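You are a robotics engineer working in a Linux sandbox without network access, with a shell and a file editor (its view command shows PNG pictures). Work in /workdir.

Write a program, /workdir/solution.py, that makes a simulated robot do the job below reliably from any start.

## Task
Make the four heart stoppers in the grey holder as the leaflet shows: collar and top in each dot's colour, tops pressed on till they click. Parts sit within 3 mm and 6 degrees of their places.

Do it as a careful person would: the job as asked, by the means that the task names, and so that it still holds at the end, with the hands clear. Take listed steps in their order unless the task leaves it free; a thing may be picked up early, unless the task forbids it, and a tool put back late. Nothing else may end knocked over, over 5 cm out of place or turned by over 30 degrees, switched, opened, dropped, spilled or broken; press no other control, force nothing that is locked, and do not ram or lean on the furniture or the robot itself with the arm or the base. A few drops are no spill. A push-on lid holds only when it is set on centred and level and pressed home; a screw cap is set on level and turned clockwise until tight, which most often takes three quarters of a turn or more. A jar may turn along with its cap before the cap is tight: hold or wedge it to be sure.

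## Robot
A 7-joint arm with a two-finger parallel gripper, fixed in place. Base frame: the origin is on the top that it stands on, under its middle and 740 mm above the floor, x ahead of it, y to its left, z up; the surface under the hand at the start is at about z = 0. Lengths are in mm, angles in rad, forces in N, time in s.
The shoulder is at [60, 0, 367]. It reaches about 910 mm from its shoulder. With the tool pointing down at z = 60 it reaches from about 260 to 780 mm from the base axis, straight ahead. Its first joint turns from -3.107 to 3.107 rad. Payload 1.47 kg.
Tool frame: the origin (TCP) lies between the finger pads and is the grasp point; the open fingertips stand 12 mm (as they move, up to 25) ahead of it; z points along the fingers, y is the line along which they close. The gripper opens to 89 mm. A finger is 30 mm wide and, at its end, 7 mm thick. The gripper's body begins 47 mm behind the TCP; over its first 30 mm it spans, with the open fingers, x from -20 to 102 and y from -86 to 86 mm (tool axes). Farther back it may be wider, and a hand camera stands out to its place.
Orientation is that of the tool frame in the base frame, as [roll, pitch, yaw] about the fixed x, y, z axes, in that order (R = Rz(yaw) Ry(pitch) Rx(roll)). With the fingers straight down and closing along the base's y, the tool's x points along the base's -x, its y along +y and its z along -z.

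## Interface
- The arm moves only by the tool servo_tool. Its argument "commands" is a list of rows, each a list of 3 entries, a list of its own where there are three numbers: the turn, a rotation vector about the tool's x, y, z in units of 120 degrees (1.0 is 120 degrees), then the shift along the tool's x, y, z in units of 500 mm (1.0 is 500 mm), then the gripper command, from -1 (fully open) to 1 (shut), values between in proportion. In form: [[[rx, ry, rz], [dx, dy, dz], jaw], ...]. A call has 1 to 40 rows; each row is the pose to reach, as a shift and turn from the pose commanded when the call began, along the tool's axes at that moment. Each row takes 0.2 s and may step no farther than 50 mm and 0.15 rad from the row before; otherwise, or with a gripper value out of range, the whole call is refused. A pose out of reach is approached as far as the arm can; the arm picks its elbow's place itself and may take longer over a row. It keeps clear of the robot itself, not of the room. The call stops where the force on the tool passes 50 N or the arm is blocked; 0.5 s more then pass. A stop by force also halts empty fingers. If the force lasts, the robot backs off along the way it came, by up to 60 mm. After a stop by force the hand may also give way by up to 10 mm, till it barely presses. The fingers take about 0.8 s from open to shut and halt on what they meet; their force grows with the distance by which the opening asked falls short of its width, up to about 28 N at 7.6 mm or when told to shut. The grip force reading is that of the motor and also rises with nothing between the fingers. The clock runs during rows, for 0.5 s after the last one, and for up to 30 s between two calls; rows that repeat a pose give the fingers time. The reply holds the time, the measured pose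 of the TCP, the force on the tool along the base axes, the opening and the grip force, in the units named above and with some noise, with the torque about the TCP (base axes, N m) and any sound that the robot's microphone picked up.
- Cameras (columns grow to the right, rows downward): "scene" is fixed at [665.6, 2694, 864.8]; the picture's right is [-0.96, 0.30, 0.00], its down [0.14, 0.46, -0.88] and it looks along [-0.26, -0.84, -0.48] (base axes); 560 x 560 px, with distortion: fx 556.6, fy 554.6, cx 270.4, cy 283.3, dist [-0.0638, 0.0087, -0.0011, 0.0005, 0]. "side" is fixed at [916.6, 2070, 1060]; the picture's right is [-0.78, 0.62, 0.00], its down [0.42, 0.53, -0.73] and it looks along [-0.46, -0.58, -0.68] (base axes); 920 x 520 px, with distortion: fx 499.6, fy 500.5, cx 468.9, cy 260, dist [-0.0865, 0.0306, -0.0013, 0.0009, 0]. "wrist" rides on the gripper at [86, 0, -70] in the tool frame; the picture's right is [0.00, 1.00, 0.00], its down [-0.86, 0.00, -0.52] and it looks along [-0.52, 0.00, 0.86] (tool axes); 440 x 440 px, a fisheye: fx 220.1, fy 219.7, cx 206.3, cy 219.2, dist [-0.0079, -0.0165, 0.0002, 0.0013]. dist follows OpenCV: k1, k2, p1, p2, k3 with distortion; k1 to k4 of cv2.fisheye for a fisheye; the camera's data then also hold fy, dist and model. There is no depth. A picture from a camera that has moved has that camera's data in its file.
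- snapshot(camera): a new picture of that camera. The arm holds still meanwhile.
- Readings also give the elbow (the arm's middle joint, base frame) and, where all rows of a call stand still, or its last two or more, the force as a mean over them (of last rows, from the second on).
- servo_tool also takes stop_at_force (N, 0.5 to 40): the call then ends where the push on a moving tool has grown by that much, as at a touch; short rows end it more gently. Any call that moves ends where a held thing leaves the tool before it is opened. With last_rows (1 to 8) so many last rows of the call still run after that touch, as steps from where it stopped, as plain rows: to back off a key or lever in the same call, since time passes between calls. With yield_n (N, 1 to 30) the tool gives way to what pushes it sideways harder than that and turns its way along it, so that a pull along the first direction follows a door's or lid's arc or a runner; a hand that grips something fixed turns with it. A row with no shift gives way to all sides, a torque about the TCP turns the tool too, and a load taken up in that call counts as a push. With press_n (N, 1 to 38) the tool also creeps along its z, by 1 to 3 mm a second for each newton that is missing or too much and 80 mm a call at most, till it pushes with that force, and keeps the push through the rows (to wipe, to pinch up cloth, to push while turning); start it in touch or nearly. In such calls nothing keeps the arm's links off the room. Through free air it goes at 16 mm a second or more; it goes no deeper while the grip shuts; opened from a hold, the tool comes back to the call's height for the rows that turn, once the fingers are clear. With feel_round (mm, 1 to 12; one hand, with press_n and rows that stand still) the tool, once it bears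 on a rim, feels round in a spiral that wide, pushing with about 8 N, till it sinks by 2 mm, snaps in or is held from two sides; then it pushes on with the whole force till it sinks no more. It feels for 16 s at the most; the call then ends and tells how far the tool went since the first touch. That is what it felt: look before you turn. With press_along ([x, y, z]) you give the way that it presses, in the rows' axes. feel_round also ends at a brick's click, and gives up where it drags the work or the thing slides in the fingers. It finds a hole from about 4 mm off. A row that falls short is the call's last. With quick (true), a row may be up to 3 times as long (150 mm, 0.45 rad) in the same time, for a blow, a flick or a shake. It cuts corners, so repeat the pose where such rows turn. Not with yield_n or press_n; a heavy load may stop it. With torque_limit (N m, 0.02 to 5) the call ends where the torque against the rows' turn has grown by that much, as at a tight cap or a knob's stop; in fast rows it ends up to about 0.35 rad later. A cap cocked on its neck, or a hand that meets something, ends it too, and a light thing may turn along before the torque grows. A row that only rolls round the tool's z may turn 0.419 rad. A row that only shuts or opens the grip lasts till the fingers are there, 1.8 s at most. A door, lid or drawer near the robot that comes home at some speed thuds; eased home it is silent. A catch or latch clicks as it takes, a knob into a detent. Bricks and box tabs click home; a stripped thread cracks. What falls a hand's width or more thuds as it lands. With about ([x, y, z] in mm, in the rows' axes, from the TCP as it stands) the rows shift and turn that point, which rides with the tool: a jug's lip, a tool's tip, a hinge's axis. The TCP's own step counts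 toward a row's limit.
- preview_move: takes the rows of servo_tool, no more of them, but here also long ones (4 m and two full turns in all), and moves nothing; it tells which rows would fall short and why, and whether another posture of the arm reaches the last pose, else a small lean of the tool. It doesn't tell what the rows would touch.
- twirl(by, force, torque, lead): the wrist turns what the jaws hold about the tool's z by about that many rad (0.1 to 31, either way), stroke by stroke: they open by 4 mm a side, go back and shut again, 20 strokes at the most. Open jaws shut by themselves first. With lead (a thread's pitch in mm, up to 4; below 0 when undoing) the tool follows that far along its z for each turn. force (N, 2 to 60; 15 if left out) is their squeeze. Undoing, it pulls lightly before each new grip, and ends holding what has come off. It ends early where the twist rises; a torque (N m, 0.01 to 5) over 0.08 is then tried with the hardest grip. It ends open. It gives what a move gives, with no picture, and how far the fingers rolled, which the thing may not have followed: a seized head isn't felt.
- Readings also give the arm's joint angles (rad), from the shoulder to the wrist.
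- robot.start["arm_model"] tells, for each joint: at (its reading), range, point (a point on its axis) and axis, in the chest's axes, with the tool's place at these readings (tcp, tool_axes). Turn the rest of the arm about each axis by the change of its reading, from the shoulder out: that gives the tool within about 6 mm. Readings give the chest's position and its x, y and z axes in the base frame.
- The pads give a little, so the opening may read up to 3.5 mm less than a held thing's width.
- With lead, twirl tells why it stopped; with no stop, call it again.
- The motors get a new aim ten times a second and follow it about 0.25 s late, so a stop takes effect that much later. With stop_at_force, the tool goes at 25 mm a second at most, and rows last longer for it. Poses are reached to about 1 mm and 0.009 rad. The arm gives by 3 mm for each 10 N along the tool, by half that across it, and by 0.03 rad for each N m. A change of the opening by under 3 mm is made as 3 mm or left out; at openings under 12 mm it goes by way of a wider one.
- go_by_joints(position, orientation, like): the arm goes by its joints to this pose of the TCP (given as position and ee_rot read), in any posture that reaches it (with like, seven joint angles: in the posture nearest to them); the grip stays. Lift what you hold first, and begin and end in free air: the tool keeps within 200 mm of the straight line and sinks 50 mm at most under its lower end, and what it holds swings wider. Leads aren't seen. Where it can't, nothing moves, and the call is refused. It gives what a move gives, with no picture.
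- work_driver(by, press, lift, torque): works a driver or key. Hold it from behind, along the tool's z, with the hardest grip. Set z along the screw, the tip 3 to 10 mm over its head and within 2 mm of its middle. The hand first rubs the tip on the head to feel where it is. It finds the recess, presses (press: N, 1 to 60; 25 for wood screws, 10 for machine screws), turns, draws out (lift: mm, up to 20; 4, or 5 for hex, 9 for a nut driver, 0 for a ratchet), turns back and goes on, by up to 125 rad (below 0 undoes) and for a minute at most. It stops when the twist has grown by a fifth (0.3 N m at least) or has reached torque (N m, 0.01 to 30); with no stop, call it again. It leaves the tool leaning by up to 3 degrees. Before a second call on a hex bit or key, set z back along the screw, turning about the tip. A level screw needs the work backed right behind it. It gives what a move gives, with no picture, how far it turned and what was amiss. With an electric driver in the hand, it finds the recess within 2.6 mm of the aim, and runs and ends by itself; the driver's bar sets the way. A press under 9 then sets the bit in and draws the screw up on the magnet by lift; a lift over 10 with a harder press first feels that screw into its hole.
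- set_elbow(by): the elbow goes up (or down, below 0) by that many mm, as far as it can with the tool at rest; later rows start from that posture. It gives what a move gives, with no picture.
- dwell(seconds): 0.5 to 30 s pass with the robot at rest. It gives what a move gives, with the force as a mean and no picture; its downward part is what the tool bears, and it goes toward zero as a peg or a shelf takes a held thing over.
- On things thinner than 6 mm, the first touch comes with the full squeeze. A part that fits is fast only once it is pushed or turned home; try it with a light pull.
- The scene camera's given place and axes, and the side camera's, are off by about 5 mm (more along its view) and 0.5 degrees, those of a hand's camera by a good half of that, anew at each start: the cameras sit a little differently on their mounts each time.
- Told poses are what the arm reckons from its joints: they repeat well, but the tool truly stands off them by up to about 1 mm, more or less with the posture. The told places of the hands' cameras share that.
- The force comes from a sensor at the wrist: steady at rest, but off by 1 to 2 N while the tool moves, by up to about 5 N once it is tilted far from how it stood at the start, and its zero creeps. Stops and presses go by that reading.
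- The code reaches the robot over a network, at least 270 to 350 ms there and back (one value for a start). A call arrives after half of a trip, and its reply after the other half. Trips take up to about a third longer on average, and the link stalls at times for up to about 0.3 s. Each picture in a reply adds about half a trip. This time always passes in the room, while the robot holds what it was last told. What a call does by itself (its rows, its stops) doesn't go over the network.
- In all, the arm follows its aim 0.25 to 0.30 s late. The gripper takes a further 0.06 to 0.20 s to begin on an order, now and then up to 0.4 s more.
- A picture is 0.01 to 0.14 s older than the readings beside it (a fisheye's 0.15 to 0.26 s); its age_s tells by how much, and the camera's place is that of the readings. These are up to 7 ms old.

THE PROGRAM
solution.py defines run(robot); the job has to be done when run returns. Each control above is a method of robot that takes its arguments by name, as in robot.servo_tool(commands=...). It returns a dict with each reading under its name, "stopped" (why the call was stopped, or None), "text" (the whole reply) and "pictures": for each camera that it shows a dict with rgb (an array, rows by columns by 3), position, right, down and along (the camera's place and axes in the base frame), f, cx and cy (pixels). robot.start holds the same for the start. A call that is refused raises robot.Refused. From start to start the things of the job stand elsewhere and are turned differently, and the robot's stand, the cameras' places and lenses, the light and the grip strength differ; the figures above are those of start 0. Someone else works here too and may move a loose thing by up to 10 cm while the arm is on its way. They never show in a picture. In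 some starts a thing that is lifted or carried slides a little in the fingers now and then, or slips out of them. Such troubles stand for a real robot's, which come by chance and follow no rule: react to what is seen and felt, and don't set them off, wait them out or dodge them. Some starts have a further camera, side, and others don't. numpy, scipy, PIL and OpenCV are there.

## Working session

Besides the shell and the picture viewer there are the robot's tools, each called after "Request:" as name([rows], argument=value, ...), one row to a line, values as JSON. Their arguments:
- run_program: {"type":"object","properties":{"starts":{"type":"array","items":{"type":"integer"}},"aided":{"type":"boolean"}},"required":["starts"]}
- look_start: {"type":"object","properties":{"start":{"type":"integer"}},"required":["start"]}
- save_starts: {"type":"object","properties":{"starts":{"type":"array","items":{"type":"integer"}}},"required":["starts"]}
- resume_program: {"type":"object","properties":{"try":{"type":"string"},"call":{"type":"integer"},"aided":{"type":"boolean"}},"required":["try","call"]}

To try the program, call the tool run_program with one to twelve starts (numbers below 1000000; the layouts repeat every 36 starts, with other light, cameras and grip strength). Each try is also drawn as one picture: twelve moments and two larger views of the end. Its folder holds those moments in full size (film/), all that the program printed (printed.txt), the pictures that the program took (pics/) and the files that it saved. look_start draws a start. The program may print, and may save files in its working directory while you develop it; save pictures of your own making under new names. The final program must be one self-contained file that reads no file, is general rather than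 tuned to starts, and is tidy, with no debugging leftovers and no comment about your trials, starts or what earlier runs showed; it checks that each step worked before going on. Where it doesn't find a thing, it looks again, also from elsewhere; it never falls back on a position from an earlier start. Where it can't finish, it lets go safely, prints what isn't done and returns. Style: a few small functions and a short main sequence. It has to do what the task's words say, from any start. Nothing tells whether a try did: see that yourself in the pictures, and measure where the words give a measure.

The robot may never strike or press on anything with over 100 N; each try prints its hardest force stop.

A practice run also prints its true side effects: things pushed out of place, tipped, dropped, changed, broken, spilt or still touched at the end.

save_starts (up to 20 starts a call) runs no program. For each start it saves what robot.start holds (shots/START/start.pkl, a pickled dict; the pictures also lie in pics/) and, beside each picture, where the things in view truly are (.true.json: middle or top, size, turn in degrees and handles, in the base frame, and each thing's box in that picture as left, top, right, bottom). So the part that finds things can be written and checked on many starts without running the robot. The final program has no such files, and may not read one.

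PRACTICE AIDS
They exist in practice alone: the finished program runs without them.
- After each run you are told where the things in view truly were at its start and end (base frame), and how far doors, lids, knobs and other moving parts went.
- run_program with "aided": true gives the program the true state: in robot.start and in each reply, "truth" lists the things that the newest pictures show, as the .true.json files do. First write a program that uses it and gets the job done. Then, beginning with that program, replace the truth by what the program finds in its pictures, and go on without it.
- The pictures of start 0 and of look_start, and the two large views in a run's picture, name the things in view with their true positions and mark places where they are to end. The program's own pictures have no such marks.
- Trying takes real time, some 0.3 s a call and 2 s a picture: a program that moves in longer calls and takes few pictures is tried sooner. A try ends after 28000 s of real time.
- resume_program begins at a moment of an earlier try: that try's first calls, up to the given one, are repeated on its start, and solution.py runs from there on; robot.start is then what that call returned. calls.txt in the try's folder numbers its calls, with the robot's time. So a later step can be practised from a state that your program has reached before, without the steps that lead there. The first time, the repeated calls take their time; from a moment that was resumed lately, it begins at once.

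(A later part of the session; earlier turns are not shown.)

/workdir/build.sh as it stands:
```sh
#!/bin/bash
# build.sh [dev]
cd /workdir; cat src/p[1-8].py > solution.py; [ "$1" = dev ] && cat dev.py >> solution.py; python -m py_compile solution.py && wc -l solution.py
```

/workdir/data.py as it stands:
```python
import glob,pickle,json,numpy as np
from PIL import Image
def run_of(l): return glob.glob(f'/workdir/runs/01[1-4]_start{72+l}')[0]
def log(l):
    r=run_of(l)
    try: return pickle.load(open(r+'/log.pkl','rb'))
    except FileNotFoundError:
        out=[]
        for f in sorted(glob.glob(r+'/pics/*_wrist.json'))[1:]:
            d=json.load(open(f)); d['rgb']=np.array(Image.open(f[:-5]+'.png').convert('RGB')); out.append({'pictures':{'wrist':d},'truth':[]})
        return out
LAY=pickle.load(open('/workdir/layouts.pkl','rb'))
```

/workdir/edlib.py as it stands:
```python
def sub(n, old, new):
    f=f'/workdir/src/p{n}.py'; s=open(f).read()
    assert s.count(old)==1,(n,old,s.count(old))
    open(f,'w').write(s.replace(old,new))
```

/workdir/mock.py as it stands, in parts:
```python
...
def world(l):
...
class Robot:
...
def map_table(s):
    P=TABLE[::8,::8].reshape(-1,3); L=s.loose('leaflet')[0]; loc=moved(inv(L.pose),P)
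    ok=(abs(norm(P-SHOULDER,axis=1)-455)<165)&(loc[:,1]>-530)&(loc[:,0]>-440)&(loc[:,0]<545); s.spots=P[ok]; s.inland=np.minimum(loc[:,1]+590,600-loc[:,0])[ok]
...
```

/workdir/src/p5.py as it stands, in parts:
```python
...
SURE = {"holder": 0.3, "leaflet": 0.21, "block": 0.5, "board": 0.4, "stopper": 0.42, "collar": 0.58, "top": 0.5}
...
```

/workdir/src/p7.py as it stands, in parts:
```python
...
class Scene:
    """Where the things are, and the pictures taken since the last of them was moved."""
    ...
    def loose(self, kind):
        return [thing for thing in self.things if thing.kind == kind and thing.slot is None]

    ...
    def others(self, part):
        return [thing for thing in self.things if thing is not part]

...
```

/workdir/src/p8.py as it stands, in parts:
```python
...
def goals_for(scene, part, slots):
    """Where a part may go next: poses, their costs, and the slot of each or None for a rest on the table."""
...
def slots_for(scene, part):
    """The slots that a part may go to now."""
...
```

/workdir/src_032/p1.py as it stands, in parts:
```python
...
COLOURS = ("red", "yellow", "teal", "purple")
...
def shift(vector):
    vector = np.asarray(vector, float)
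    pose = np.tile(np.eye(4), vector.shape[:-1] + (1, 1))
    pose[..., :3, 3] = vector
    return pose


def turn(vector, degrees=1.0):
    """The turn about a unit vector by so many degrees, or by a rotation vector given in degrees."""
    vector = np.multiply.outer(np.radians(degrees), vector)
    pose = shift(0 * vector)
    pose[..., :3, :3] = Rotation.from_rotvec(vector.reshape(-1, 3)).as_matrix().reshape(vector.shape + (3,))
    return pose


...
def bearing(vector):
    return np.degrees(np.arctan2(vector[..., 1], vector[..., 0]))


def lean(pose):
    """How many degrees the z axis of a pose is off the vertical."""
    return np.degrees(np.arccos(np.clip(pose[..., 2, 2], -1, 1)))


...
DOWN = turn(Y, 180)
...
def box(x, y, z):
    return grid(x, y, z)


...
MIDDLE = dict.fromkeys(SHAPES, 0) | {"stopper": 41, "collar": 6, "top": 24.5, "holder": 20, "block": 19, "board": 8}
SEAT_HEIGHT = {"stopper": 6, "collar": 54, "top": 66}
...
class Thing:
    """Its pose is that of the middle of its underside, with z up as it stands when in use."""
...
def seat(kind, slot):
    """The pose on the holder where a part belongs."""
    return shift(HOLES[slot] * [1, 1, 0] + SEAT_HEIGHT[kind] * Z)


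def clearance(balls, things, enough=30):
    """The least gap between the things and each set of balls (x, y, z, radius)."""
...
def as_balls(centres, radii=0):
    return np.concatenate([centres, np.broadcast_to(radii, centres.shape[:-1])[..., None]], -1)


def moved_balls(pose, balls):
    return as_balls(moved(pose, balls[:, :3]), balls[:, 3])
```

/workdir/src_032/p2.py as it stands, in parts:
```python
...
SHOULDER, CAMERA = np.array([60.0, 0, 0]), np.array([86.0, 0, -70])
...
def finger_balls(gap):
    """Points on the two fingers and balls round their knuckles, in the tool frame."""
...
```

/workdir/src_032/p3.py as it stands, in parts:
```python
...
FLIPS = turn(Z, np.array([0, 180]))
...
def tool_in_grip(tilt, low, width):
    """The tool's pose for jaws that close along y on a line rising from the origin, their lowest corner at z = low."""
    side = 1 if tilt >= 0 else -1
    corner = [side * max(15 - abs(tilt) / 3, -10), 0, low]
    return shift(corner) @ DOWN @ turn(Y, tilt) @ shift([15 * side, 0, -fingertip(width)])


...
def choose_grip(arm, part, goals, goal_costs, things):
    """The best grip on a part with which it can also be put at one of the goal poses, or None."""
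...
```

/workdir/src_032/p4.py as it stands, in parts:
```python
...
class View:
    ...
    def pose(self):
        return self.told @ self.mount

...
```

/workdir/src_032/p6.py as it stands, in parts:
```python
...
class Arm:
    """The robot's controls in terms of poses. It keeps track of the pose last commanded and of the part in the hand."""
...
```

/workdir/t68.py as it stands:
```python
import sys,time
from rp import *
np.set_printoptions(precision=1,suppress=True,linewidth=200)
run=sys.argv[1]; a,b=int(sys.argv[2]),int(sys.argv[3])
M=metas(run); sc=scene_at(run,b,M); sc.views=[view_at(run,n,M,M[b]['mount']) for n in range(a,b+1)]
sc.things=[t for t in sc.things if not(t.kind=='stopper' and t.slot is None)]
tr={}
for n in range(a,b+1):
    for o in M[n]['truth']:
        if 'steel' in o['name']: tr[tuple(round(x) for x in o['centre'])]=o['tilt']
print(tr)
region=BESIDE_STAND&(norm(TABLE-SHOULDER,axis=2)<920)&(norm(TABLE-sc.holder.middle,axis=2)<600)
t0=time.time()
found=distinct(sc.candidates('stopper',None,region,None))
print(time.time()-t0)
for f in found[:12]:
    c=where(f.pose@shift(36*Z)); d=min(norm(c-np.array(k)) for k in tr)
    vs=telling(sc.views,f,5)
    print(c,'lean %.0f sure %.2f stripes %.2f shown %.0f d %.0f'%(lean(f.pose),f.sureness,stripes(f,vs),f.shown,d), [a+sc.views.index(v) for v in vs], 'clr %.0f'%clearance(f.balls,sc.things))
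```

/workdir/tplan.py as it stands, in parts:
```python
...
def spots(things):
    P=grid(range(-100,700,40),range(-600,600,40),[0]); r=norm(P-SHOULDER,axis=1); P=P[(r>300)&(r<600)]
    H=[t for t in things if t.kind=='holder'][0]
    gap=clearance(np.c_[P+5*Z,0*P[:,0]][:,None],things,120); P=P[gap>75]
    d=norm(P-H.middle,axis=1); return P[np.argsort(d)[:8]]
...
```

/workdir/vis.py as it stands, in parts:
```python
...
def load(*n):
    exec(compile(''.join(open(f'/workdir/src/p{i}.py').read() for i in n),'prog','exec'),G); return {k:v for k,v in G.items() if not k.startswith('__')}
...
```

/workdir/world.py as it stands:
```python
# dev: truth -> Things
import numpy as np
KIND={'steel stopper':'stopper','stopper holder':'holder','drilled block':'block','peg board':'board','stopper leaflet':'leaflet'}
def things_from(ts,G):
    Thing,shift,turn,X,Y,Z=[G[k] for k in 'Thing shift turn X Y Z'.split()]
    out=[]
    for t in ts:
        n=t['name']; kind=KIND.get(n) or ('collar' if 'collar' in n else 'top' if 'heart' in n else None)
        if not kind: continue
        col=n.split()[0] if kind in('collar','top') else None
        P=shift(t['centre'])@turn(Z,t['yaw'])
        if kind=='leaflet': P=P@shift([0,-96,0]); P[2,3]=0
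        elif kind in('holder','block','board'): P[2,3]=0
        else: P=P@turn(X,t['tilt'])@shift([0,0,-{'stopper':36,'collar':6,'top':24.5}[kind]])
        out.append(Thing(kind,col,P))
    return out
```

View /workdir/v/m.png

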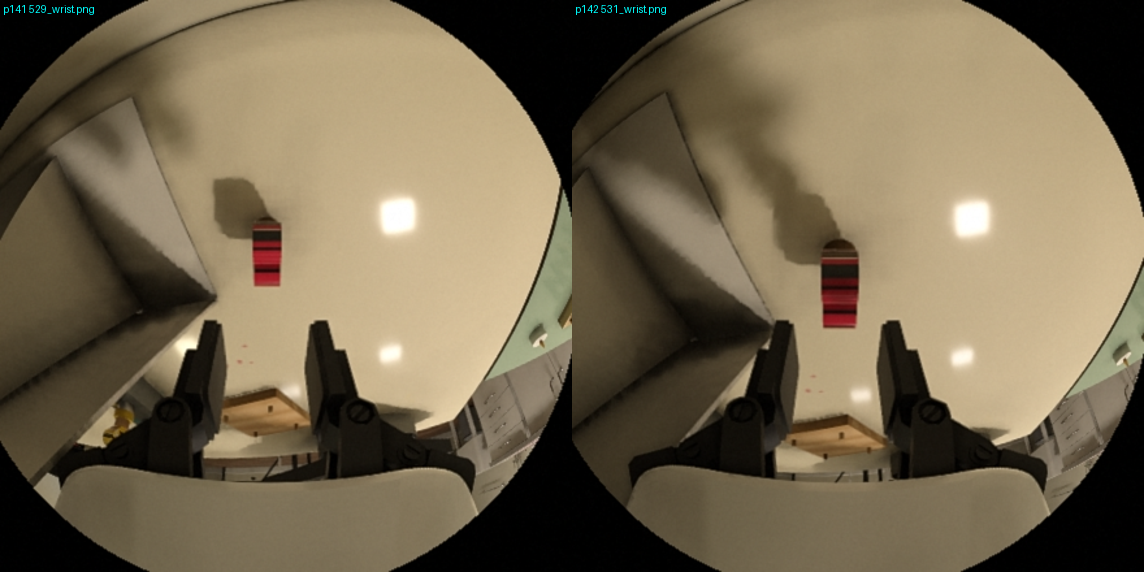

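```bash
cd /workdir && export OMP_NUM_THREADS=1 OPENBLAS_NUM_THREADS=1 && grep -n "p15[4-9]\]\|p1[67][0-9]\]" runs/033_start237/log.txt | grep -v "sits\|refit" | cut -c1-150; python t68.py runs/033_start237 154 172 | head -7;  python t68.py runs/033_start237 173 195 | head -7; cat mock.py | head -80
```

```text
223:[1332s p159]   find holder None ['[256.8 328.5  20. ] l0 0.51']
224:[1332s p159]   find leaflet None ['[435.3 334.2   0. ] l0 0.47']
234:[1362s p166]   find block None ['[231.3 591.8  19. ] l0 0.77']
235:[1362s p166]   find board None ['[268.1 117.1  14. ] l0 0.85']
236:[1362s p166]   find collar red ['[365.  625.1   6. ] l0 1.09']
237:[1362s p166]   find collar yellow ['[162.  458.2   6. ] l0 1.15']
238:[1362s p166]   find collar teal ['[119.4 395.3   6. ] l0 1.06']
239:[1362s p166]   find collar purple ['[347.5 341.6   6. ] l0 1.11']
240:[1362s p166]   find top red ['[ 52.7 483.   24.5] l0 1.08']
241:[1362s p166]   find top yellow ['[371.6 510.8  24.5] l0 0.82']
242:[1362s p166]   find top teal ['[ 309.3 -191.2   24.5] l0 0.76']
243:[1362s p166]   find top purple ['[ 85.8 577.   24.5] l0 0.78']
244:[1477s p172]   find stopper None []
245:[1477s p172] survey done: spots 134 clutter [[280, 896], [184, 896], [-184, 896], [-188, 804], [-180, 688], [-188, 640]] mount [1.6 0.5 0.8] ('red
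246:[1477s p172] SETBACK none of the parts needed next can be found and gripped
247:[1511s p172] SURVEY stopper
248:[1529s p178]   find holder None ['[257.1 328.4  20. ] l0 0.52']
249:[1529s p178]   find leaflet None ['[435.3 334.    0. ] l0 0.48']
{(354, 711, 13): 77, (260, 360, 42): 0, (273, 236, 42): 0, (254, 421, 42): 0}
13.05801510810852
[354.2 711.5  13.1] lean 77 sure 0.24 stripes 0.12 shown 579 d 1 [164, 165, 163, 156, 154] clr 30
[289.3 604.2  13.1] lean 77 sure 0.23 stripes 0.00 shown 181 d 125 [164, 163, 165, 161, 156] clr -10
[ 333.4 -218.3   13.1] lean 77 sure 0.21 stripes 0.08 shown 473 d 459 [172, 159, 171, 158, 157] clr 2
[332.2 113.6  13.1] lean 77 sure 0.20 stripes 0.00 shown 146 d 139 [168, 167, 171, 170, 169] clr -6
[177.2 443.3  36. ] lean 0 sure 0.19 stripes 0.00 shown 871 d 80 [162, 163, 161, 160, 164] clr 0
{(354, 711, 13): 77, (260, 360, 42): 0, (273, 236, 42): 0, (254, 421, 42): 0}
13.362799644470215
[333.5 121.1  13.1] lean 77 sure 0.24 stripes 0.00 shown 187 d 133 [195, 191, 190, 192, 194] clr -8
[354.6 710.1  13.1] lean 77 sure 0.23 stripes 0.07 shown 560 d 1 [184, 183, 182, 175, 188] clr 30
[288.7 598.7  13.1] lean 77 sure 0.17 stripes 0.01 shown 153 d 130 [189, 184, 182, 188, 183] clr -11
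[334.7  89.   13.1] lean 77 sure 0.16 stripes 0.02 shown 217 d 162 [195, 191, 190, 192, 194] clr -8
[284.  559.2  13.1] lean 77 sure 0.16 stripes 0.00 shown 203 d 144 [189, 184, 180, 182, 183] clr -15
# offline flow test: mock.py [-e] layouts   (-e injects slips and moves); no vision, crude contacts
import pickle,sys,time,traceback,numpy as np
from data import LAY
from world import things_from
src=''.join(open(f'/workdir/src/p{i}.py').read() for i in range(1,9)); exec(compile(src,'solution.py','exec'))
np.set_printoptions(precision=1,suppress=True,linewidth=200)
EV='-e' in sys.argv; VERB='-v' in sys.argv
def world(l):
    ts=list(LAY[l])
    if l==0: ts.append(dict(name='stopper leaflet',centre=[799,56,133],yaw=-134,tilt=0))
    if l in(8,31): ts.append(dict(name='stopper leaflet',centre=[547,585,133] if l==31 else [573,592,133],yaw=0,tilt=0))
    th=things_from(ts,globals()); H=[t for t in th if t.kind=='holder'][0]; B=([t for t in th if t.kind=='block']+[H])[0]
    for t in th:
        if t.kind=='stopper' and not t.upright:
            c=where(t.pose@shift(36*Z)); t.pose=shift(c)@turn(Z,bearing(c-B.middle))@turn(Y,77)@shift(-36*Z)
    return th,H
class Robot:
    class Refused(Exception): pass
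    def __init__(s,l):
        s.start=pickle.load(open(f'/workdir/shots/{l}/start.pkl','rb')); s.K=Kinematics(s.start); s.q=np.array(s.start['joint angles']); s.T=s.K.forward(s.q[None])[0][0]
        s.th,s.H=world(l); s.gap=89; s.held=None; s.rng=np.random.default_rng(l); s.n=0; s.picks=0; s.down=set(); s.rests=[]
    def reply(s,stopped=None,text=''):
        s.n+=1
        if s.held: s.held.pose=s.T@s.rel
        return {'position':where(s.T),'ee_rot':Rotation.from_matrix(s.T[:3,:3]).as_euler('xyz'),'joint angles':s.q,'finger_gap':s.gap,'stopped':stopped,'text':text}
    def floor(s,p):
        for k in range(4):
            z=s.H.pose@seat(p.kind,k)
            if norm((where(z)-where(p.pose))[:2])<2: return z[2,3]-p.pose[2,3]
        return -p.balls[:,2].min()
    def go_by_joints(s,position,orientation,like):
        s.T=shift(position); s.T[:3,:3]=Rotation.from_euler('xyz',orientation).as_matrix(); s.q=np.array(like)
        if EV and s.held and s.rng.random()<0.05:
            p=s.held; s.held=None; s.gap=0; c=s.took.copy(); p.pose=shift([*s.rng.uniform(-9,9,2),0])@c; print('   slip',p); return s.reply('left')
        if EV and s.rng.random()<0.01:
            p=s.rng.choice([t for t in s.th if t is not s.held and t.kind in('holder','stopper','collar') and t.pose[2,3]<1]); d=shift([*s.rng.uniform(-15,15,2),0]); print('   moved',p)
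            for t in s.th:
                if t is p or p is s.H and t is not s.held and abs(moved(inv(p.pose),t.middle[None])[0]/[130,30,1e3]).max()<1 and t.kind in SEAT_HEIGHT and t.pose[2,3]>3: t.new=d@t.pose
            for t in s.th: t.pose=t.__dict__.pop('new',t.pose)
        return s.reply()
    def servo_tool(s,commands,stop_at_force=None):
        assert 1<=len(commands)<=40; T0=s.T; last=np.eye(4); stop=None; text=''
        for r,d,j in commands:
            step=shift(np.array(d)*500)@turn(np.array(r)*120); assert norm(where(step)-where(last))<=50 and -1<=j<=1; last=step; was=s.T; s.T=T0@step
            want=(1-j)*44.5
            if s.held:
                s.held.pose=s.T@s.rel; f=s.floor(s.held)
                if want>s.gap+3: s.held.pose=shift(f*Z)@s.held.pose; s.held=None
                elif f>0.2 and s.T[2,3]<was[2,3]:
                    s.T=shift(f*Z)@s.T; stop='touch'; text='heard: snap' if (stop_at_force or 0)>20 and s.rng.random()<.7 else ''; break
            elif want<s.gap:
                tip=where(s.T@shift(15*Z)); p=min([t for t in s.th if t.kind in SEAT_HEIGHT],key=lambda t:norm(t.middle-tip))
                if norm(p.middle-tip)<32 and want==0:
                    y=moved(inv(s.T),p.balls[:,:3])[:,1]; s.gap=s.width; s.held=p; s.rel=inv(s.T)@p.pose; s.took=p.pose; s.picks+=1
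            elif s.gap==0 and stop_at_force and stop_at_force>=30 and s.T[2,3]<139: s.T=was; stop='touch'; break
            if not s.held: s.gap=want
        q,ok=s.K.inverse(s.T[None],s.q[None]); s.q=q[0]
        if not ok[0]: print('   UNREACHABLE',where(s.T))
        return s.reply(stop,text)
class V:
    def __init__(s,a): s.pose=a.pose@shift(CAMERA); s.centre=np.zeros(2); s.focal=np.ones(2)
    def pixels(s,p): return np.zeros((len(p),2))
Arm.look=lambda a:V(a)
def fit(g,views,things,span,axes=None):
    t=min([t for t in R.th if t.kind==g.kind and t.colour==g.colour],key=lambda t:norm(t.middle-g.middle))
    return replace(g,pose=t.pose,sureness=1,shown=500) if norm(t.middle-g.middle)<max(span[:3])+4 else replace(g,sureness=0,shown=500)
def finder(g,views,things,allowed):
    if g.pose[2,3]: return []
    return [replace(g,pose=t.pose,sureness=1) for t in R.th if t.kind==g.kind and t.colour==g.colour and not any(o.kind==t.kind and norm(o.middle-t.middle)<5 for o in things)]
for k in FINDERS: FINDERS[k]=finder
find_tops=finder; telling=lambda v,t,c:v[-c:]; calibrate=lambda *a:0; dot_colours=lambda *a:COLOURS
def map_table(s):
    P=TABLE[::8,::8].reshape(-1,3); L=s.loose('leaflet')[0]; loc=moved(inv(L.pose),P)
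    ok=(abs(norm(P-SHOULDER,axis=1)-455)<165)&(loc[:,1]>-530)&(loc[:,0]>-440)&(loc[:,0]<545); s.spots=P[ok]; s.inland=np.minimum(loc[:,1]+590,600-loc[:,0])[ok]
Scene.map_table=map_table
_pick=pick
def pick(s,p,g):
    R.width=g.width
    if VERB or g.cost>9: print('   pick',p,p.middle,f'cost {g.cost:.1f} w{g.width}/{g.opening} tilt {lean(p.pose@g.hold@DOWN):.0f}',flush=True)
    _pick(s,p,g)
```

```bash
cd /workdir && export OMP_NUM_THREADS=1 OPENBLAS_NUM_THREADS=1 && sed -n 80,120p mock.py && cat > t74.py <<'E'
# how often a dropped part can't be gripped: t74.py kind first step n
import sys
kind,first,step,N=sys.argv[1],*map(int,sys.argv[2:5]); sys.argv=sys.argv[:1]
exec(open('mock.py').read().split('_pick=pick')[0])
tot=bad=0
for l in range(first,36,step):
    R=Robot(l); rng=np.random.default_rng(l)
    for k in range(N):
        th,H=world(l); sc=Scene(Arm(R)); sc.things+=th; sc.holder=H; sc.colours=COLOURS; sc.stale=False
        if kind!='stopper':
            for s,t in enumerate(sc.loose('stopper')): t.pose,t.slot=H.pose@seat('stopper',s),s
        if kind=='collar': sc.things=[t for t in sc.things if t.kind!='top']
        sc.map_table(); p=sc.loose(kind)[k%4]; c=p.middle*[1,1,0]
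        for _ in range(200):
            at=shift(c+[*rng.normal(0,30,2),0])@turn(Z,rng.uniform(0,360))
            p.pose=at@{'stopper':shift(14.2*Z)@turn(X,77)@shift(-41*Z),'top':shift(10*Z)@turn(X,93)@shift(-24.5*Z),'collar':np.eye(4)}[kind]
            if clearance(p.balls,sc.others(p))>0: break
        else: continue
        g=choose_grip(sc.arm,p,*goals_for(sc,p,slots_for(sc,p))[:2],sc.things); tot+=1
        if not g:
            bad+=1; near=sorted((round(float(clearance(p.balls,[t],60))),str(t)) for t in sc.others(p))[:3]
            g2=choose_grip(sc.arm,p,*goals_for(sc,p,slots_for(sc,p))[:2],[t for t in sc.things if t.kind not in SEAT_HEIGHT or t.slot is not None or (t.kind=='collar' and kind!='collar')])
            print(l,p,p.middle,'r %.0f'%norm(p.middle-SHOULDER),near,'(free after others)' if g2 else 'STUCK',flush=True)
print(kind,bad,'of',tot)
E
(python t74.py stopper 0 2 8 > v/d0.txt 2>&1 & python t74.py stopper 1 2 8 > v/d1.txt 2>&1; wait); cat v/d0.txt v/d1.txt
```

```text
    _pick(s,p,g)
_sd=set_down
def set_down(s,g):
    R.rests.append(moved(inv(s.loose('leaflet')[0].pose),where(g)[None])[0,:2].astype(int).tolist()); _sd(s,g)
_route=Arm.route
def route(a,j,th):
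    try:
        t=time.time(); r=_route(a,j,th)
        if VERB and len(r)>3 or len(r)>5: print('   route',a.load,where(a.model.forward(r)[0]).round().astype(int).tolist(),f'{time.time()-t:.1f}')
        return r
    except Setback:
        E=np.array([a.joints,j]); print('   no route',a.load,E.round(2).tolist(),where(a.model.forward(E)[0]).round().tolist(),a.gaps(E,th),flush=True); raise
Arm.route=route
for l in [int(a) for a in sys.argv[1:] if a[0]!='-']:
    R=Robot(l); t0=time.time(); print('layout',l,flush=True)
    try: run(R)
    except Exception: traceback.print_exc(limit=-3)
    print('   picks',R.picks,'calls',R.n,'t',round(time.time()-t0),R.rests,flush=True)
0 stopper [595.   61.3  14.2] r 539 [(1, 'red top'), (32, 'leaflet'), (47, 'teal top')] (free after others)
4 stopper [393.3 554.5  14.2] r 647 [(22, 'block'), (24, 'leaflet'), (60, 'board')] STUCK
14 stopper [317.2 227.6  14.2] r 344 [(2, 'holder'), (59, 'purple top'), (60, 'block')] STUCK
18 stopper [622.9  -4.2  14.2] r 563 [(14, 'block'), (14, 'leaflet'), (45, 'holder')] STUCK
18 stopper [334.9  44.2  14.2] r 279 [(4, 'yellow collar'), (28, 'purple top'), (48, 'purple collar')] STUCK
20 stopper [787.3 326.8  14.2] r 797 [(24, 'block'), (39, 'leaflet'), (60, 'board')] STUCK
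20 stopper [532.9 548.5  14.2] r 724 [(60, 'block'), (60, 'board'), (60, 'holder')] STUCK
22 stopper [400.4 666.1  14.2] r 748 [(9, 'stopper'), (17, 'block'), (60, 'board')] (free after others)
22 stopper [490.1 659.6  14.2] r 788 [(48, 'block'), (60, 'board'), (60, 'holder')] STUCK
22 stopper [360.7 631.5  14.2] r 700 [(1, 'block'), (18, 'teal collar'), (57, 'stopper')] STUCK
24 stopper [219.4 307.9  14.2] r 347 [(14, 'holder'), (57, 'purple collar'), (60, 'block')] STUCK
26 stopper [ 669.4 -413.    14.2] r 736 [(43, 'block'), (60, 'board'), (60, 'holder')] STUCK
30 stopper [401.7 555.9  14.2] r 653 [(1, 'leaflet'), (42, 'purple collar'), (54, 'block')] STUCK
30 stopper [ 18.5 415.   14.2] r 417 [(4, 'yellow collar'), (60, 'block'), (60, 'board')] STUCK
30 stopper [423.3 561.   14.2] r 669 [(4, 'leaflet'), (60, 'block'), (60, 'board')] STUCK
32 stopper [ 739.6 -297.5   14.2] r 742 [(20, 'block'), (56, 'stopper'), (58, 'stopper')] STUCK
32 stopper [ 784.8 -387.8   14.2] r 822 [(44, 'block'), (60, 'board'), (60, 'holder')] STUCK
32 stopper [ 710.4 -274.5   14.2] r 706 [(24, 'block'), (24, 'stopper'), (60, 'board')] (free after others)
32 stopper [ 781.6 -380.7   14.2] r 816 [(29, 'block'), (60, 'board'), (60, 'holder')] STUCK
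34 stopper [ 90.8 454.3  14.2] r 456 [(15, 'stopper'), (58, 'stopper'), (60, 'block')] (free after others)
34 stopper [263.1 452.4  14.2] r 496 [(14, 'block'), (33, 'holder'), (55, 'stopper')] STUCK
stopper 21 of 144
1 stopper [422.4 692.6  14.2] r 782 [(58, 'leaflet'), (60, 'block'), (60, 'board')] STUCK
1 stopper [399.3 674.4  14.2] r 755 [(31, 'leaflet'), (60, 'block'), (60, 'board')] STUCK
3 stopper [290.2 329.3  14.2] r 402 [(0, 'holder'), (60, 'block'), (60, 'board')] STUCK
5 stopper [664.6  73.1  14.2] r 609 [(9, 'block'), (44, 'leaflet'), (60, 'board')] STUCK
5 stopper [633.1  24.4  14.2] r 574 [(4, 'block'), (9, 'leaflet'), (60, 'board')] STUCK
7 stopper [ 814.  -371.    14.2] r 841 [(35, 'stopper'), (60, 'block'), (60, 'board')] STUCK
7 stopper [ 817.2 -407.9   14.2] r 860 [(48, 'stopper'), (60, 'block'), (60, 'board')] STUCK
7 stopper [ 738.9 -444.    14.2] r 811 [(8, 'block'), (60, 'board'), (60, 'holder')] STUCK
11 stopper [133.5 291.5  14.2] r 301 [(1, 'red collar'), (16, 'yellow top'), (46, 'holder')] STUCK
13 stopper [342.  499.1  14.2] r 573 [(3, 'leaflet'), (12, 'block'), (40, 'purple top')] STUCK
13 stopper [316.2 717.   14.2] r 761 [(33, 'stopper'), (60, 'block'), (60, 'board')] (free after others)
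13 stopper [280.2 496.5  14.2] r 543 [(14, 'block'), (25, 'holder'), (40, 'yellow top')] STUCK
13 stopper [323.1 690.6  14.2] r 739 [(14, 'stopper'), (50, 'block'), (60, 'board')] STUCK
15 stopper [514.3 620.8  14.2] r 769 [(31, 'block'), (31, 'leaflet'), (60, 'board')] STUCK
15 stopper [340.7 489.5  14.2] r 564 [(12, 'block'), (13, 'holder'), (35, 'yellow collar')] STUCK
15 stopper [571.8 621.   14.2] r 805 [(28, 'leaflet'), (60, 'block'), (60, 'board')] STUCK
17 stopper [650.3 318.4  14.2] r 671 [(6, 'block'), (60, 'board'), (60, 'holder')] STUCK
19 stopper [475.5 260.2  14.2] r 490 [(3, 'yellow top'), (45, 'holder'), (60, 'block')] (free after others)
19 stopper [558.8 411.1  14.2] r 647 [(8, 'stopper'), (33, 'stopper'), (60, 'block')] (free after others)
21 stopper [341.8 770.3  14.2] r 820 [(60, 'block'), (60, 'board'), (60, 'holder')] STUCK
21 stopper [520.  607.5  14.2] r 762 [(37, 'leaflet'), (60, 'block'), (60, 'board')] STUCK
21 stopper [214.6 519.8  14.2] r 542 [(8, 'block'), (18, 'stopper'), (46, 'yellow collar')] STUCK
21 stopper [378.5 701.8  14.2] r 771 [(49, 'red collar'), (60, 'block'), (60, 'board')] STUCK
21 stopper [484.8 615.5  14.2] r 748 [(32, 'leaflet'), (60, 'block'), (60, 'board')] STUCK
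25 stopper [722.  170.8  14.2] r 684 [(2, 'block'), (18, 'stopper'), (60, 'board')] STUCK
27 stopper [484.6  95.9  14.2] r 436 [(2, 'holder'), (54, 'yellow collar'), (60, 'block')] STUCK
33 stopper [224.  -72.9  14.2] r 180 [(1, 'board'), (20, 'holder'), (48, 'stopper')] STUCK
33 stopper [ 420.7 -174.2   14.2] r 401 [(2, 'leaflet'), (36, 'teal top'), (60, 'block')] STUCK
33 stopper [236.5 -33.2  14.2] r 180 [(21, 'holder'), (31, 'stopper'), (32, 'board')] (free after others)
35 stopper [ 757.3 -315.7   14.2] r 766 [(24, 'block'), (37, 'yellow collar'), (60, 'board')] STUCK
35 stopper [ 850.9 -341.    14.2] r 861 [(60, 'block'), (60, 'board'), (60, 'holder')] STUCK
stopper 31 of 144
```

```bash
cd /workdir && export OMP_NUM_THREADS=1 OPENBLAS_NUM_THREADS=1 && (python t74.py top 0 2 4 > v/d0.txt 2>&1 & python t74.py collar 1 2 8 > v/d1.txt 2>&1; wait); cat v/d0.txt v/d1.txt; grep -h "left the fingers" runs/0[23]*/log.txt | grep -o "the .* left" | sed 's/red \|teal \|purple \|yellow //' | sort | uniq -c; ls -d runs/02[4-9]* runs/03* | wc -l
```

```text
14 teal top [216.5  68.6  10. ] r 171 [(0, 'board'), (53, 'holder'), (60, 'block')] STUCK
top 1 of 72
35 yellow collar [ 735.9 -417.7    6. ] r 795 [(10, 'block'), (60, 'board'), (60, 'holder')] STUCK
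collar 1 of 144
      4 the collar left
     17 the stopper left
     23 the top left
55
```

```bash
cd /workdir && export OMP_NUM_THREADS=1 OPENBLAS_NUM_THREADS=1 && cat > t75.py <<'E'
# which extra grips free the stuck lying stoppers
import sys,os
first=int(sys.argv[1]); sys.argv=sys.argv[:1]
exec(open('mock.py').read().split('_pick=pick')[0])
def case(l,k,pose=None):
    global R
    R=Robot(l); th,H=world(l); sc=Scene(Arm(R)); sc.things+=th; sc.holder=H; sc.colours=COLOURS; sc.stale=False; sc.map_table(); p=sc.loose('stopper')[k%4]
    if pose is not None: p.pose=pose
    return sc,p
fn=f'v/bad{first}.pkl'
if not os.path.exists(fn):
    bad=[]
    for l in range(first,36,2):
        rng=np.random.default_rng(l)
        for k in range(8):
            sc,p=case(l,k); c=p.middle*[1,1,0]
            for _ in range(200):
                p.pose=shift(c+[*rng.normal(0,30,2),0])@turn(Z,rng.uniform(0,360))@shift(14.2*Z)@turn(X,77)@shift(-41*Z)
                if clearance(p.balls,sc.others(p))>0: break
            if not choose_grip(sc.arm,p,*goals_for(sc,p,slots_for(sc,p))[:2],sc.things): bad.append((l,k,p.pose))
    pickle.dump(bad,open(fn,'wb'))
bad=pickle.load(open(fn,'rb'))
def lines_for(name,part):
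    up=turn(Z,bearing(part.pose[2,:2]))@turn(Y,90)
    if name=='along': return [(shift(z*Z)@up@shift(-13*Z),26,0) for z in (30,52)]
    if name=='stud': return [(shift(z*Z)@up@shift(-10*Z),8,0) for z in (66,76)]
    if name=='rings': return [(shift(z*Z)@up@shift(-8*Z),19,0) for z in (15,)]
    if name=='roll': return [(shift(41*Z)@up@turn(X,r)@shift(-7*Z),26,0) for r in (-15,15)]
    if name=='length': return [(shift(36*Z)@up@turn(Y,13)@shift([0,y,-13.1])@turn(Z,90),72,0) for y in (0,)]
    if name=='length+': return [(shift(36*Z)@up@turn(Y,13)@shift([0,y,-13.1])@turn(Z,90),72,0) for y in (-9,9)]
names=['along','stud','rings','roll','length','length+']
for l,k,pose in bad:
    sc,p=case(l,k,pose); goals=goals_for(sc,p,slots_for(sc,p))[:2]; res=[]
    things=[t for t in sc.things if t is p or t.kind not in('stopper','top')]
    old=grips
    res.append(choose_grip(sc.arm,p,*goals,things))
    for name in names:
        def grips(part):
            found=[(line@flip@tool_in_grip(tilt,low,w),w,c) for line,w,c in lines_for(name,part) for flip in FLIPS for tilt in range(-70,71,10) for low in (1.5,5)]
            found=[f for f in found if clearance(moved_balls(part.pose@f[0],finger_balls(f[1]+3)),[part])>0]
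            return *map(np.array,zip(*found)),FLIPS[:1]
        res.append(choose_grip(sc.arm,p,*goals,things))
    grips=old
    near=sorted((round(float(clearance(p.balls,[t],60))),str(t)) for t in things if t is not p)[:2]
    print(l,'r %.0f'%norm(p.middle-SHOULDER),' '.join('%s:%s'%(n,'%.0f'%g.cost if g else '-') for n,g in zip(['old']+names,res)),near,'' if any(res) else 'STUCK',flush=True)
    if l==first and 0: print(lean(p.pose@lines_for('length',p)[0][0]))
E
(python t75.py 0 > v/d0.txt 2>&1 & python t75.py 1 > v/d1.txt 2>&1; wait); cat v/d0.txt v/d1.txt | grep -v "old:[0-9]"
```

```text
4 r 647 old:- along:20 stud:7 rings:16 roll:8 length:- length+:- [(22, 'block'), (24, 'leaflet')] 
14 r 344 old:- along:- stud:- rings:- roll:- length:- length+:- [(2, 'holder'), (60, 'block')] STUCK
18 r 563 old:- along:- stud:5 rings:- roll:21 length:- length+:- [(14, 'block'), (14, 'leaflet')] 
18 r 279 old:- along:6 stud:4 rings:22 roll:11 length:- length+:- [(4, 'yellow collar'), (48, 'purple collar')] 
20 r 797 old:- along:- stud:- rings:- roll:- length:- length+:- [(24, 'block'), (39, 'leaflet')] STUCK
20 r 724 old:- along:- stud:- rings:- roll:8 length:- length+:- [(60, 'block'), (60, 'board')] 
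22 r 788 old:- along:- stud:- rings:- roll:15 length:- length+:- [(48, 'block'), (60, 'board')] 
22 r 700 old:- along:- stud:- rings:19 roll:- length:- length+:- [(1, 'block'), (18, 'teal collar')] 
24 r 347 old:- along:- stud:- rings:19 roll:21 length:- length+:- [(14, 'holder'), (57, 'purple collar')] 
26 r 736 old:- along:- stud:- rings:- roll:8 length:- length+:- [(43, 'block'), (60, 'board')] 
30 r 653 old:- along:9 stud:5 rings:- roll:- length:- length+:- [(1, 'leaflet'), (42, 'purple collar')] 
30 r 417 old:- along:8 stud:6 rings:16 roll:10 length:- length+:- [(4, 'yellow collar'), (60, 'block')] 
30 r 669 old:- along:16 stud:- rings:16 roll:10 length:- length+:- [(4, 'leaflet'), (60, 'block')] 
32 r 742 old:- along:- stud:- rings:- roll:7 length:- length+:- [(20, 'block'), (60, 'board')] 
32 r 822 old:- along:- stud:- rings:- roll:- length:- length+:- [(44, 'block'), (60, 'board')] STUCK
32 r 816 old:- along:- stud:- rings:- roll:19 length:- length+:- [(29, 'block'), (60, 'board')] 
34 r 496 old:- along:7 stud:4 rings:- roll:18 length:- length+:- [(14, 'block'), (33, 'holder')] 
1 r 782 old:- along:- stud:- rings:- roll:- length:- length+:- [(58, 'leaflet'), (60, 'block')] STUCK
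1 r 755 old:- along:- stud:- rings:- roll:18 length:- length+:- [(31, 'leaflet'), (60, 'block')] 
3 r 402 old:- along:- stud:- rings:- roll:- length:- length+:- [(0, 'holder'), (60, 'block')] STUCK
5 r 609 old:- along:- stud:4 rings:- roll:- length:- length+:- [(9, 'block'), (44, 'leaflet')] 
5 r 574 old:- along:- stud:- rings:- roll:9 length:- length+:- [(4, 'block'), (9, 'leaflet')] 
7 r 841 old:- along:7 stud:4 rings:- roll:8 length:- length+:- [(60, 'block'), (60, 'board')] 
7 r 860 old:- along:- stud:- rings:- roll:- length:- length+:- [(60, 'block'), (60, 'board')] STUCK
7 r 811 old:- along:- stud:- rings:- roll:- length:- length+:- [(8, 'block'), (60, 'board')] STUCK
11 r 301 old:- along:7 stud:6 rings:21 roll:19 length:- length+:- [(1, 'red collar'), (46, 'holder')] 
13 r 573 old:- along:- stud:4 rings:- roll:21 length:- length+:- [(3, 'leaflet'), (12, 'block')] 
13 r 543 old:- along:- stud:6 rings:19 roll:23 length:- length+:- [(14, 'block'), (25, 'holder')] 
13 r 739 old:- along:- stud:4 rings:- roll:8 length:- length+:- [(50, 'block'), (60, 'board')] 
15 r 769 old:- along:- stud:19 rings:22 roll:19 length:- length+:- [(31, 'block'), (31, 'leaflet')] 
15 r 564 old:- along:- stud:- rings:- roll:- length:- length+:- [(12, 'block'), (13, 'holder')] STUCK
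15 r 805 old:- along:- stud:- rings:- roll:- length:- length+:- [(28, 'leaflet'), (60, 'block')] STUCK
17 r 671 old:- along:- stud:8 rings:- roll:- length:- length+:- [(6, 'block'), (60, 'board')] 
21 r 820 old:- along:- stud:- rings:- roll:- length:- length+:- [(60, 'block'), (60, 'board')] STUCK
21 r 762 old:- along:- stud:- rings:- roll:17 length:- length+:- [(37, 'leaflet'), (60, 'block')] 
21 r 542 old:- along:- stud:7 rings:- roll:- length:- length+:- [(8, 'block'), (46, 'yellow collar')] 
21 r 771 old:- along:- stud:- rings:- roll:8 length:- length+:- [(49, 'red collar'), (60, 'block')] 
21 r 748 old:- along:- stud:- rings:- roll:8 length:- length+:- [(32, 'leaflet'), (60, 'block')] 
25 r 684 old:- along:- stud:- rings:17 roll:- length:- length+:- [(2, 'block'), (60, 'board')] 
27 r 436 old:- along:- stud:5 rings:- roll:- length:- length+:- [(2, 'holder'), (54, 'yellow collar')] 
33 r 180 old:- along:20 stud:8 rings:24 roll:21 length:- length+:- [(1, 'board'), (20, 'holder')] 
33 r 401 old:- along:- stud:5 rings:- roll:- length:- length+:- [(2, 'leaflet'), (60, 'block')] 
35 r 766 old:- along:- stud:- rings:- roll:7 length:- length+:- [(24, 'block'), (37, 'yellow collar')] 
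35 r 861 old:- along:- stud:- rings:- roll:- length:- length+:- [(60, 'block'), (60, 'board')] STUCK
```

```bash
cd /workdir && export OMP_NUM_THREADS=1 OPENBLAS_NUM_THREADS=1 && sed -i 's/turn(Y,13)/turn(Y,-13)/g' t75.py && (python t75.py 0 > v/d0.txt 2>&1 & python t75.py 1 > v/d1.txt 2>&1; wait); cat v/d0.txt v/d1.txt | grep -v "old:[0-9]" | grep -v "stud:[0-9]"
```

```text
14 r 344 old:- along:- stud:- rings:- roll:- length:- length+:- [(2, 'holder'), (60, 'block')] STUCK
20 r 797 old:- along:- stud:- rings:- roll:- length:20 length+:19 [(24, 'block'), (39, 'leaflet')] 
20 r 724 old:- along:- stud:- rings:- roll:8 length:16 length+:16 [(60, 'block'), (60, 'board')] 
22 r 788 old:- along:- stud:- rings:- roll:15 length:18 length+:18 [(48, 'block'), (60, 'board')] 
22 r 700 old:- along:- stud:- rings:19 roll:- length:- length+:- [(1, 'block'), (18, 'teal collar')] 
24 r 347 old:- along:- stud:- rings:19 roll:21 length:23 length+:18 [(14, 'holder'), (57, 'purple collar')] 
26 r 736 old:- along:- stud:- rings:- roll:8 length:17 length+:17 [(43, 'block'), (60, 'board')] 
30 r 669 old:- along:16 stud:- rings:16 roll:10 length:- length+:- [(4, 'leaflet'), (60, 'block')] 
32 r 742 old:- along:- stud:- rings:- roll:7 length:- length+:18 [(20, 'block'), (60, 'board')] 
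32 r 822 old:- along:- stud:- rings:- roll:- length:21 length+:20 [(44, 'block'), (60, 'board')] 
32 r 816 old:- along:- stud:- rings:- roll:19 length:25 length+:- [(29, 'block'), (60, 'board')] 
1 r 782 old:- along:- stud:- rings:- roll:- length:- length+:- [(58, 'leaflet'), (60, 'block')] STUCK
1 r 755 old:- along:- stud:- rings:- roll:18 length:- length+:- [(31, 'leaflet'), (60, 'block')] 
3 r 402 old:- along:- stud:- rings:- roll:- length:- length+:18 [(0, 'holder'), (60, 'block')] 
5 r 574 old:- along:- stud:- rings:- roll:9 length:- length+:- [(4, 'block'), (9, 'leaflet')] 
7 r 860 old:- along:- stud:- rings:- roll:- length:- length+:- [(60, 'block'), (60, 'board')] STUCK
7 r 811 old:- along:- stud:- rings:- roll:- length:- length+:- [(8, 'block'), (60, 'board')] STUCK
15 r 564 old:- along:- stud:- rings:- roll:- length:- length+:- [(12, 'block'), (13, 'holder')] STUCK
15 r 805 old:- along:- stud:- rings:- roll:- length:- length+:- [(28, 'leaflet'), (60, 'block')] STUCK
21 r 820 old:- along:- stud:- rings:- roll:- length:20 length+:19 [(60, 'block'), (60, 'board')] 
21 r 762 old:- along:- stud:- rings:- roll:17 length:- length+:- [(37, 'leaflet'), (60, 'block')] 
21 r 771 old:- along:- stud:- rings:- roll:8 length:17 length+:17 [(49, 'red collar'), (60, 'block')] 
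21 r 748 old:- along:- stud:- rings:- roll:8 length:- length+:- [(32, 'leaflet'), (60, 'block')] 
25 r 684 old:- along:- stud:- rings:17 roll:- length:- length+:- [(2, 'block'), (60, 'board')] 
35 r 766 old:- along:- stud:- rings:- roll:7 length:21 length+:20 [(24, 'block'), (37, 'yellow collar')] 
35 r 861 old:- along:- stud:- rings:- roll:- length:- length+:- [(60, 'block'), (60, 'board')] STUCK
```

```bash
cd /workdir && export OMP_NUM_THREADS=1 OPENBLAS_NUM_THREADS=1 && python - <<'E'
s=open('t75.py').read()
s=s.replace("names=['along','stud','rings','roll','length','length+']","""    if name=='studroll': return [(shift(z*Z)@up@turn(X,r)@shift(-8*Z),8,0) for z in (66,76) for r in (-40,-20,0,20,40)]
    if name=='sr70': return [(shift(z*Z)@up@turn(X,r)@shift(-8*Z),8,0) for z in (70,) for r in (-40,-20,0,20,40)]
    if name=='roll2': return [(shift(z*Z)@up@turn(X,r)@shift(-7*Z),26,0) for z in (32,) for r in (-15,0,15)]
names=['studroll','sr70','roll','roll2','rings','length+']""")
open('t75.py','w').write(s)
E
(python t75.py 0 > v/d0.txt 2>&1 & python t75.py 1 > v/d1.txt 2>&1; wait); cat v/d0.txt v/d1.txt | grep -v "old:[0-9]" | grep -v "sr70:[0-9] "
```

```text
20 r 797 old:- studroll:7 sr70:20 roll:- roll2:- rings:- length+:19 [(24, 'block'), (39, 'leaflet')] 
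22 r 700 old:- studroll:- sr70:- roll:- roll2:- rings:19 length+:- [(1, 'block'), (18, 'teal collar')] 
30 r 669 old:- studroll:- sr70:- roll:10 roll2:16 rings:16 length+:- [(4, 'leaflet'), (60, 'block')] 
1 r 782 old:- studroll:22 sr70:27 roll:- roll2:- rings:- length+:- [(58, 'leaflet'), (60, 'block')] 
3 r 402 old:- studroll:- sr70:- roll:- roll2:- rings:- length+:18 [(0, 'holder'), (60, 'block')] 
5 r 574 old:- studroll:- sr70:- roll:9 roll2:- rings:- length+:- [(4, 'block'), (9, 'leaflet')] 
7 r 811 old:- studroll:20 sr70:20 roll:- roll2:- rings:- length+:- [(8, 'block'), (60, 'board')] 
15 r 769 old:- studroll:19 sr70:19 roll:19 roll2:18 rings:22 length+:- [(31, 'block'), (31, 'leaflet')] 
25 r 684 old:- studroll:- sr70:- roll:- roll2:19 rings:17 length+:- [(2, 'block'), (60, 'board')] 
```

```bash
cd /workdir && export OMP_NUM_THREADS=1 OPENBLAS_NUM_THREADS=1 && python - <<'E'
from edlib import sub
sub(3,'''HOVER = 95
''','''HOVER = 95
# Where a lying round part can be taken: place along its axis, roll about it, depth of the fingers, width and cost.
ACROSS = {"collar": [(6, 0, 15, 30, 0)],
          "stopper": [(41, 0, 13, 26, 0), (15, 0, 8, 19, 6), *[(67, roll, 10, 8, 6) for roll in range(-40, 41, 20)]]}
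''')
sub(3,'''        radius = 13 if part.kind == "stopper" else 15
        flat = shift(MIDDLE[part.kind] * Z) @ turn(Z, bearing(part.pose[2, :2])) @ turn(Y, 90) @ shift(-radius * Z)
        lines, spins = [(flat @ flip, 2 * radius, 0) for flip in FLIPS], FLIPS[:1]
''','''        flat, spins = turn(Z, bearing(part.pose[2, :2])) @ turn(Y, 90), FLIPS[:1]
        lines = [(shift(place * Z) @ flat @ turn(X, roll) @ shift(-depth * Z) @ flip, width, cost)
                 for place, roll, depth, width, cost in ACROSS[part.kind] for flip in FLIPS]
''')
sub(3,'''    return *map(np.array, zip(*found)), spins
''','''    found = [(hold, width, cost) for hold, width, cost in found
             if clearance(moved_balls(part.pose @ hold, finger_balls(width + 6)), [part]) > 2]
    return *map(np.array, zip(*found)), spins
''')
sub(7,'''        return thing.sureness - 0.08 * misses
''','''        return thing.sureness - 0.08 * misses * (thing.sureness > SURE[thing.kind])
''')
sub(7,'''"""How sure it is that a thing is there, less a little for each time that one like it proved not to be."""''','''"""How sure it is that a thing is there; if it seems so, less for each time that one like it was missed."""''')
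E
cat > t76.py <<'E'
import vis,time,collections
globals().update(vis.load(1,2,3))
P={'top up':Thing('top','red',np.eye(4)),'top lie':Thing('top','red',shift(10*Z)@turn(X,93)),'top edge':Thing('top','red',shift(10*Z)@turn(Y,68)),'top down':Thing('top','red',shift(49*Z)@DOWN),
 'stopper up':Thing('stopper',None,np.eye(4)),'stopper lie':Thing('stopper',None,turn(X,77)),'collar':Thing('collar','red',np.eye(4)),'collar edge':Thing('collar','red',turn(X,90))}
G=grips.__globals__; cl=G['clearance']
for k,p in P.items():
    t=time.time(); a=grips(p); t=time.time()-t
    G['clearance']=lambda *a:9; b=grips(p); G['clearance']=cl
    print(k,dict(collections.Counter(a[1].tolist())),dict(collections.Counter(b[1].tolist())),'%.2f s'%t)
E
python t76.py
```

```text
top up {18: 88, 48: 30} {18: 90, 48: 30} 0.02 s
top lie {48: 180, 49: 60, 54: 120} {48: 180, 49: 60, 54: 120} 0.05 s
top edge {18: 88, 48: 30} {18: 90, 48: 30} 0.02 s
top down {48: 180, 49: 60, 54: 120} {48: 180, 49: 60, 54: 120} 0.05 s
stopper up {26: 30, 8: 30} {26: 30, 8: 30} 0.01 s
stopper lie {26: 60, 19: 52, 8: 180} {26: 60, 19: 60, 8: 300} 0.07 s
collar {30: 30} {30: 30} 0.00 s
collar edge {30: 60} {30: 60} 0.01 s
```

```bash
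cd /workdir && export OMP_NUM_THREADS=1 OPENBLAS_NUM_THREADS=1 && python - <<'E'
from edlib import sub
sub(7,'''        balls = as_balls(self.spots[:, None] + 5 * Z)
''','''        balls = moved_balls(shift(self.spots), np.array([[0, 0, 5, 0], [0, 0, 200, 50]]))
''')
sub(1,'box((-213, 213), (-4, 190), [0]), box((-213, 213), (146, 190), [270])','box((-219, 219), (-4, 190), [0]), box((-219, 219), (146, 190), [270])')
E
./build.sh dev; grep -n "^10[0-9] \|^11[0-9] " runs/033_start237/calls.txt | cut -c1-150 | head -12; head -3 runs/033_start237/calls.txt | cut -c1-200; (python t74.py stopper 0 2 8 > v/d0.txt 2>&1 & python t74.py stopper 1 2 8 > v/d1.txt 2>&1; wait); cat v/d0.txt v/d1.txt
```

```text
1537 solution.py
100:100 260.3 s snapshot
101:101 263.5 s servo_tool
102:102 263.9 s snapshot
103:103 269.1 s servo_tool
104:104 271.0 s servo_tool
105:105 273.4 s servo_tool
106:106 274.8 s servo_tool
107:107 276.3 s servo_tool
108:108 279.7 s go_by_joints
109:109 283.1 s go_by_joints
110:110 283.4 s snapshot
111:111 285.2 s go_by_joints
1 1.2 s servo_tool
2 3.5 s servo_tool
3 4.7 s go_by_joints
stopper 0 of 144
1 stopper [399.3 674.4  14.2] r 755 [(25, 'leaflet'), (60, 'block'), (60, 'board')] STUCK
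3 stopper [290.2 329.3  14.2] r 402 [(0, 'holder'), (60, 'block'), (60, 'board')] STUCK
5 stopper [633.1  24.4  14.2] r 574 [(3, 'leaflet'), (4, 'block'), (60, 'board')] STUCK
13 stopper [323.1 690.6  14.2] r 739 [(14, 'stopper'), (50, 'block'), (60, 'board')] (free after others)
15 stopper [571.8 621.   14.2] r 805 [(22, 'leaflet'), (60, 'block'), (60, 'board')] STUCK
stopper 5 of 144
```

Request:
resume_program(try="033_start237", call=107, aided=true)

```text
start 237: the program ran to its end; ended at 1932 s after 629 calls; force stops 0; side effects: none; picture: runs/034_start237/film.png
truly, at the start (base frame, mm): stopper holder middle [257.0, 328.0, 20.0], turned -84.0 degrees; steel stopper middle [331.0, 725.0, 36.0], turned 176.0 degrees; red collar middle [365.0, 624.0, 6.0], turned 23.0 degrees; steel stopper middle [142.0, 510.0, 13.0], turned 150.0 degrees; yellow collar middle [161.0, 457.0, 6.0], turned 77.0 degrees; steel stopper middle [495.0, 590.0, 36.0], turned 75.0 degrees; steel stopper middle [219.0, 493.0, 36.0], turned -129.0 degrees; purple collar middle [347.0, 341.0, 6.0], turned -107.0 degrees; red heart top middle [387.0, 277.0, 10.0], turned 175.0 degrees; yellow heart top middle [124.0, 392.0, 21.0], turned -90.0 degrees; teal heart top middle [288.0, 10.0, 10.0], turned -50.0 degrees; purple heart top middle [310.0, 131.0, 26.0], turned 47.0 degrees; drilled block middle [230.0, 590.0, 19.0], turned -93.0 degrees
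truly, at the end (base frame, mm): stopper holder middle [257.0, 328.0, 20.0], turned -84.0 degrees; steel stopper middle [265.0, 297.0, 42.0], turned -33.0 degrees; red collar middle [253.0, 420.0, 60.0], turned 13.0 degrees; steel stopper middle [260.0, 359.0, 42.0], turned -84.0 degrees; yellow collar middle [261.0, 359.0, 60.0], turned 22.0 degrees; steel stopper middle [272.0, 236.0, 42.0], turned -63.0 degrees; teal collar middle [265.0, 297.0, 60.0], turned 22.0 degrees; steel stopper middle [253.0, 420.0, 42.0], turned -123.0 degrees; purple collar middle [272.0, 236.0, 60.0], turned -102.0 degrees; red heart top middle [253.0, 420.0, 91.0], turned 96.0 degrees; yellow heart top middle [260.0, 359.0, 91.0], turned -84.0 degrees; teal heart top middle [265.0, 297.0, 91.0], turned 95.0 degrees; purple heart top middle [272.0, 236.0, 91.0], turned 96.0 degrees; peg board middle [268.0, 115.0, 14.0], turned -90.0 degrees; stopper leaflet middle [531.0, 334.0, 133.0], turned -89.0 degrees
Setback: the holder is no longer where it was
Setback: the purple top is no longer where it was
Setback: the yellow collar is no longer where it was
All four heart stoppers are made.
real 986 wait 563 cpu 421 pics 196 clock 1932.3 MB 574 leaflet still
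```

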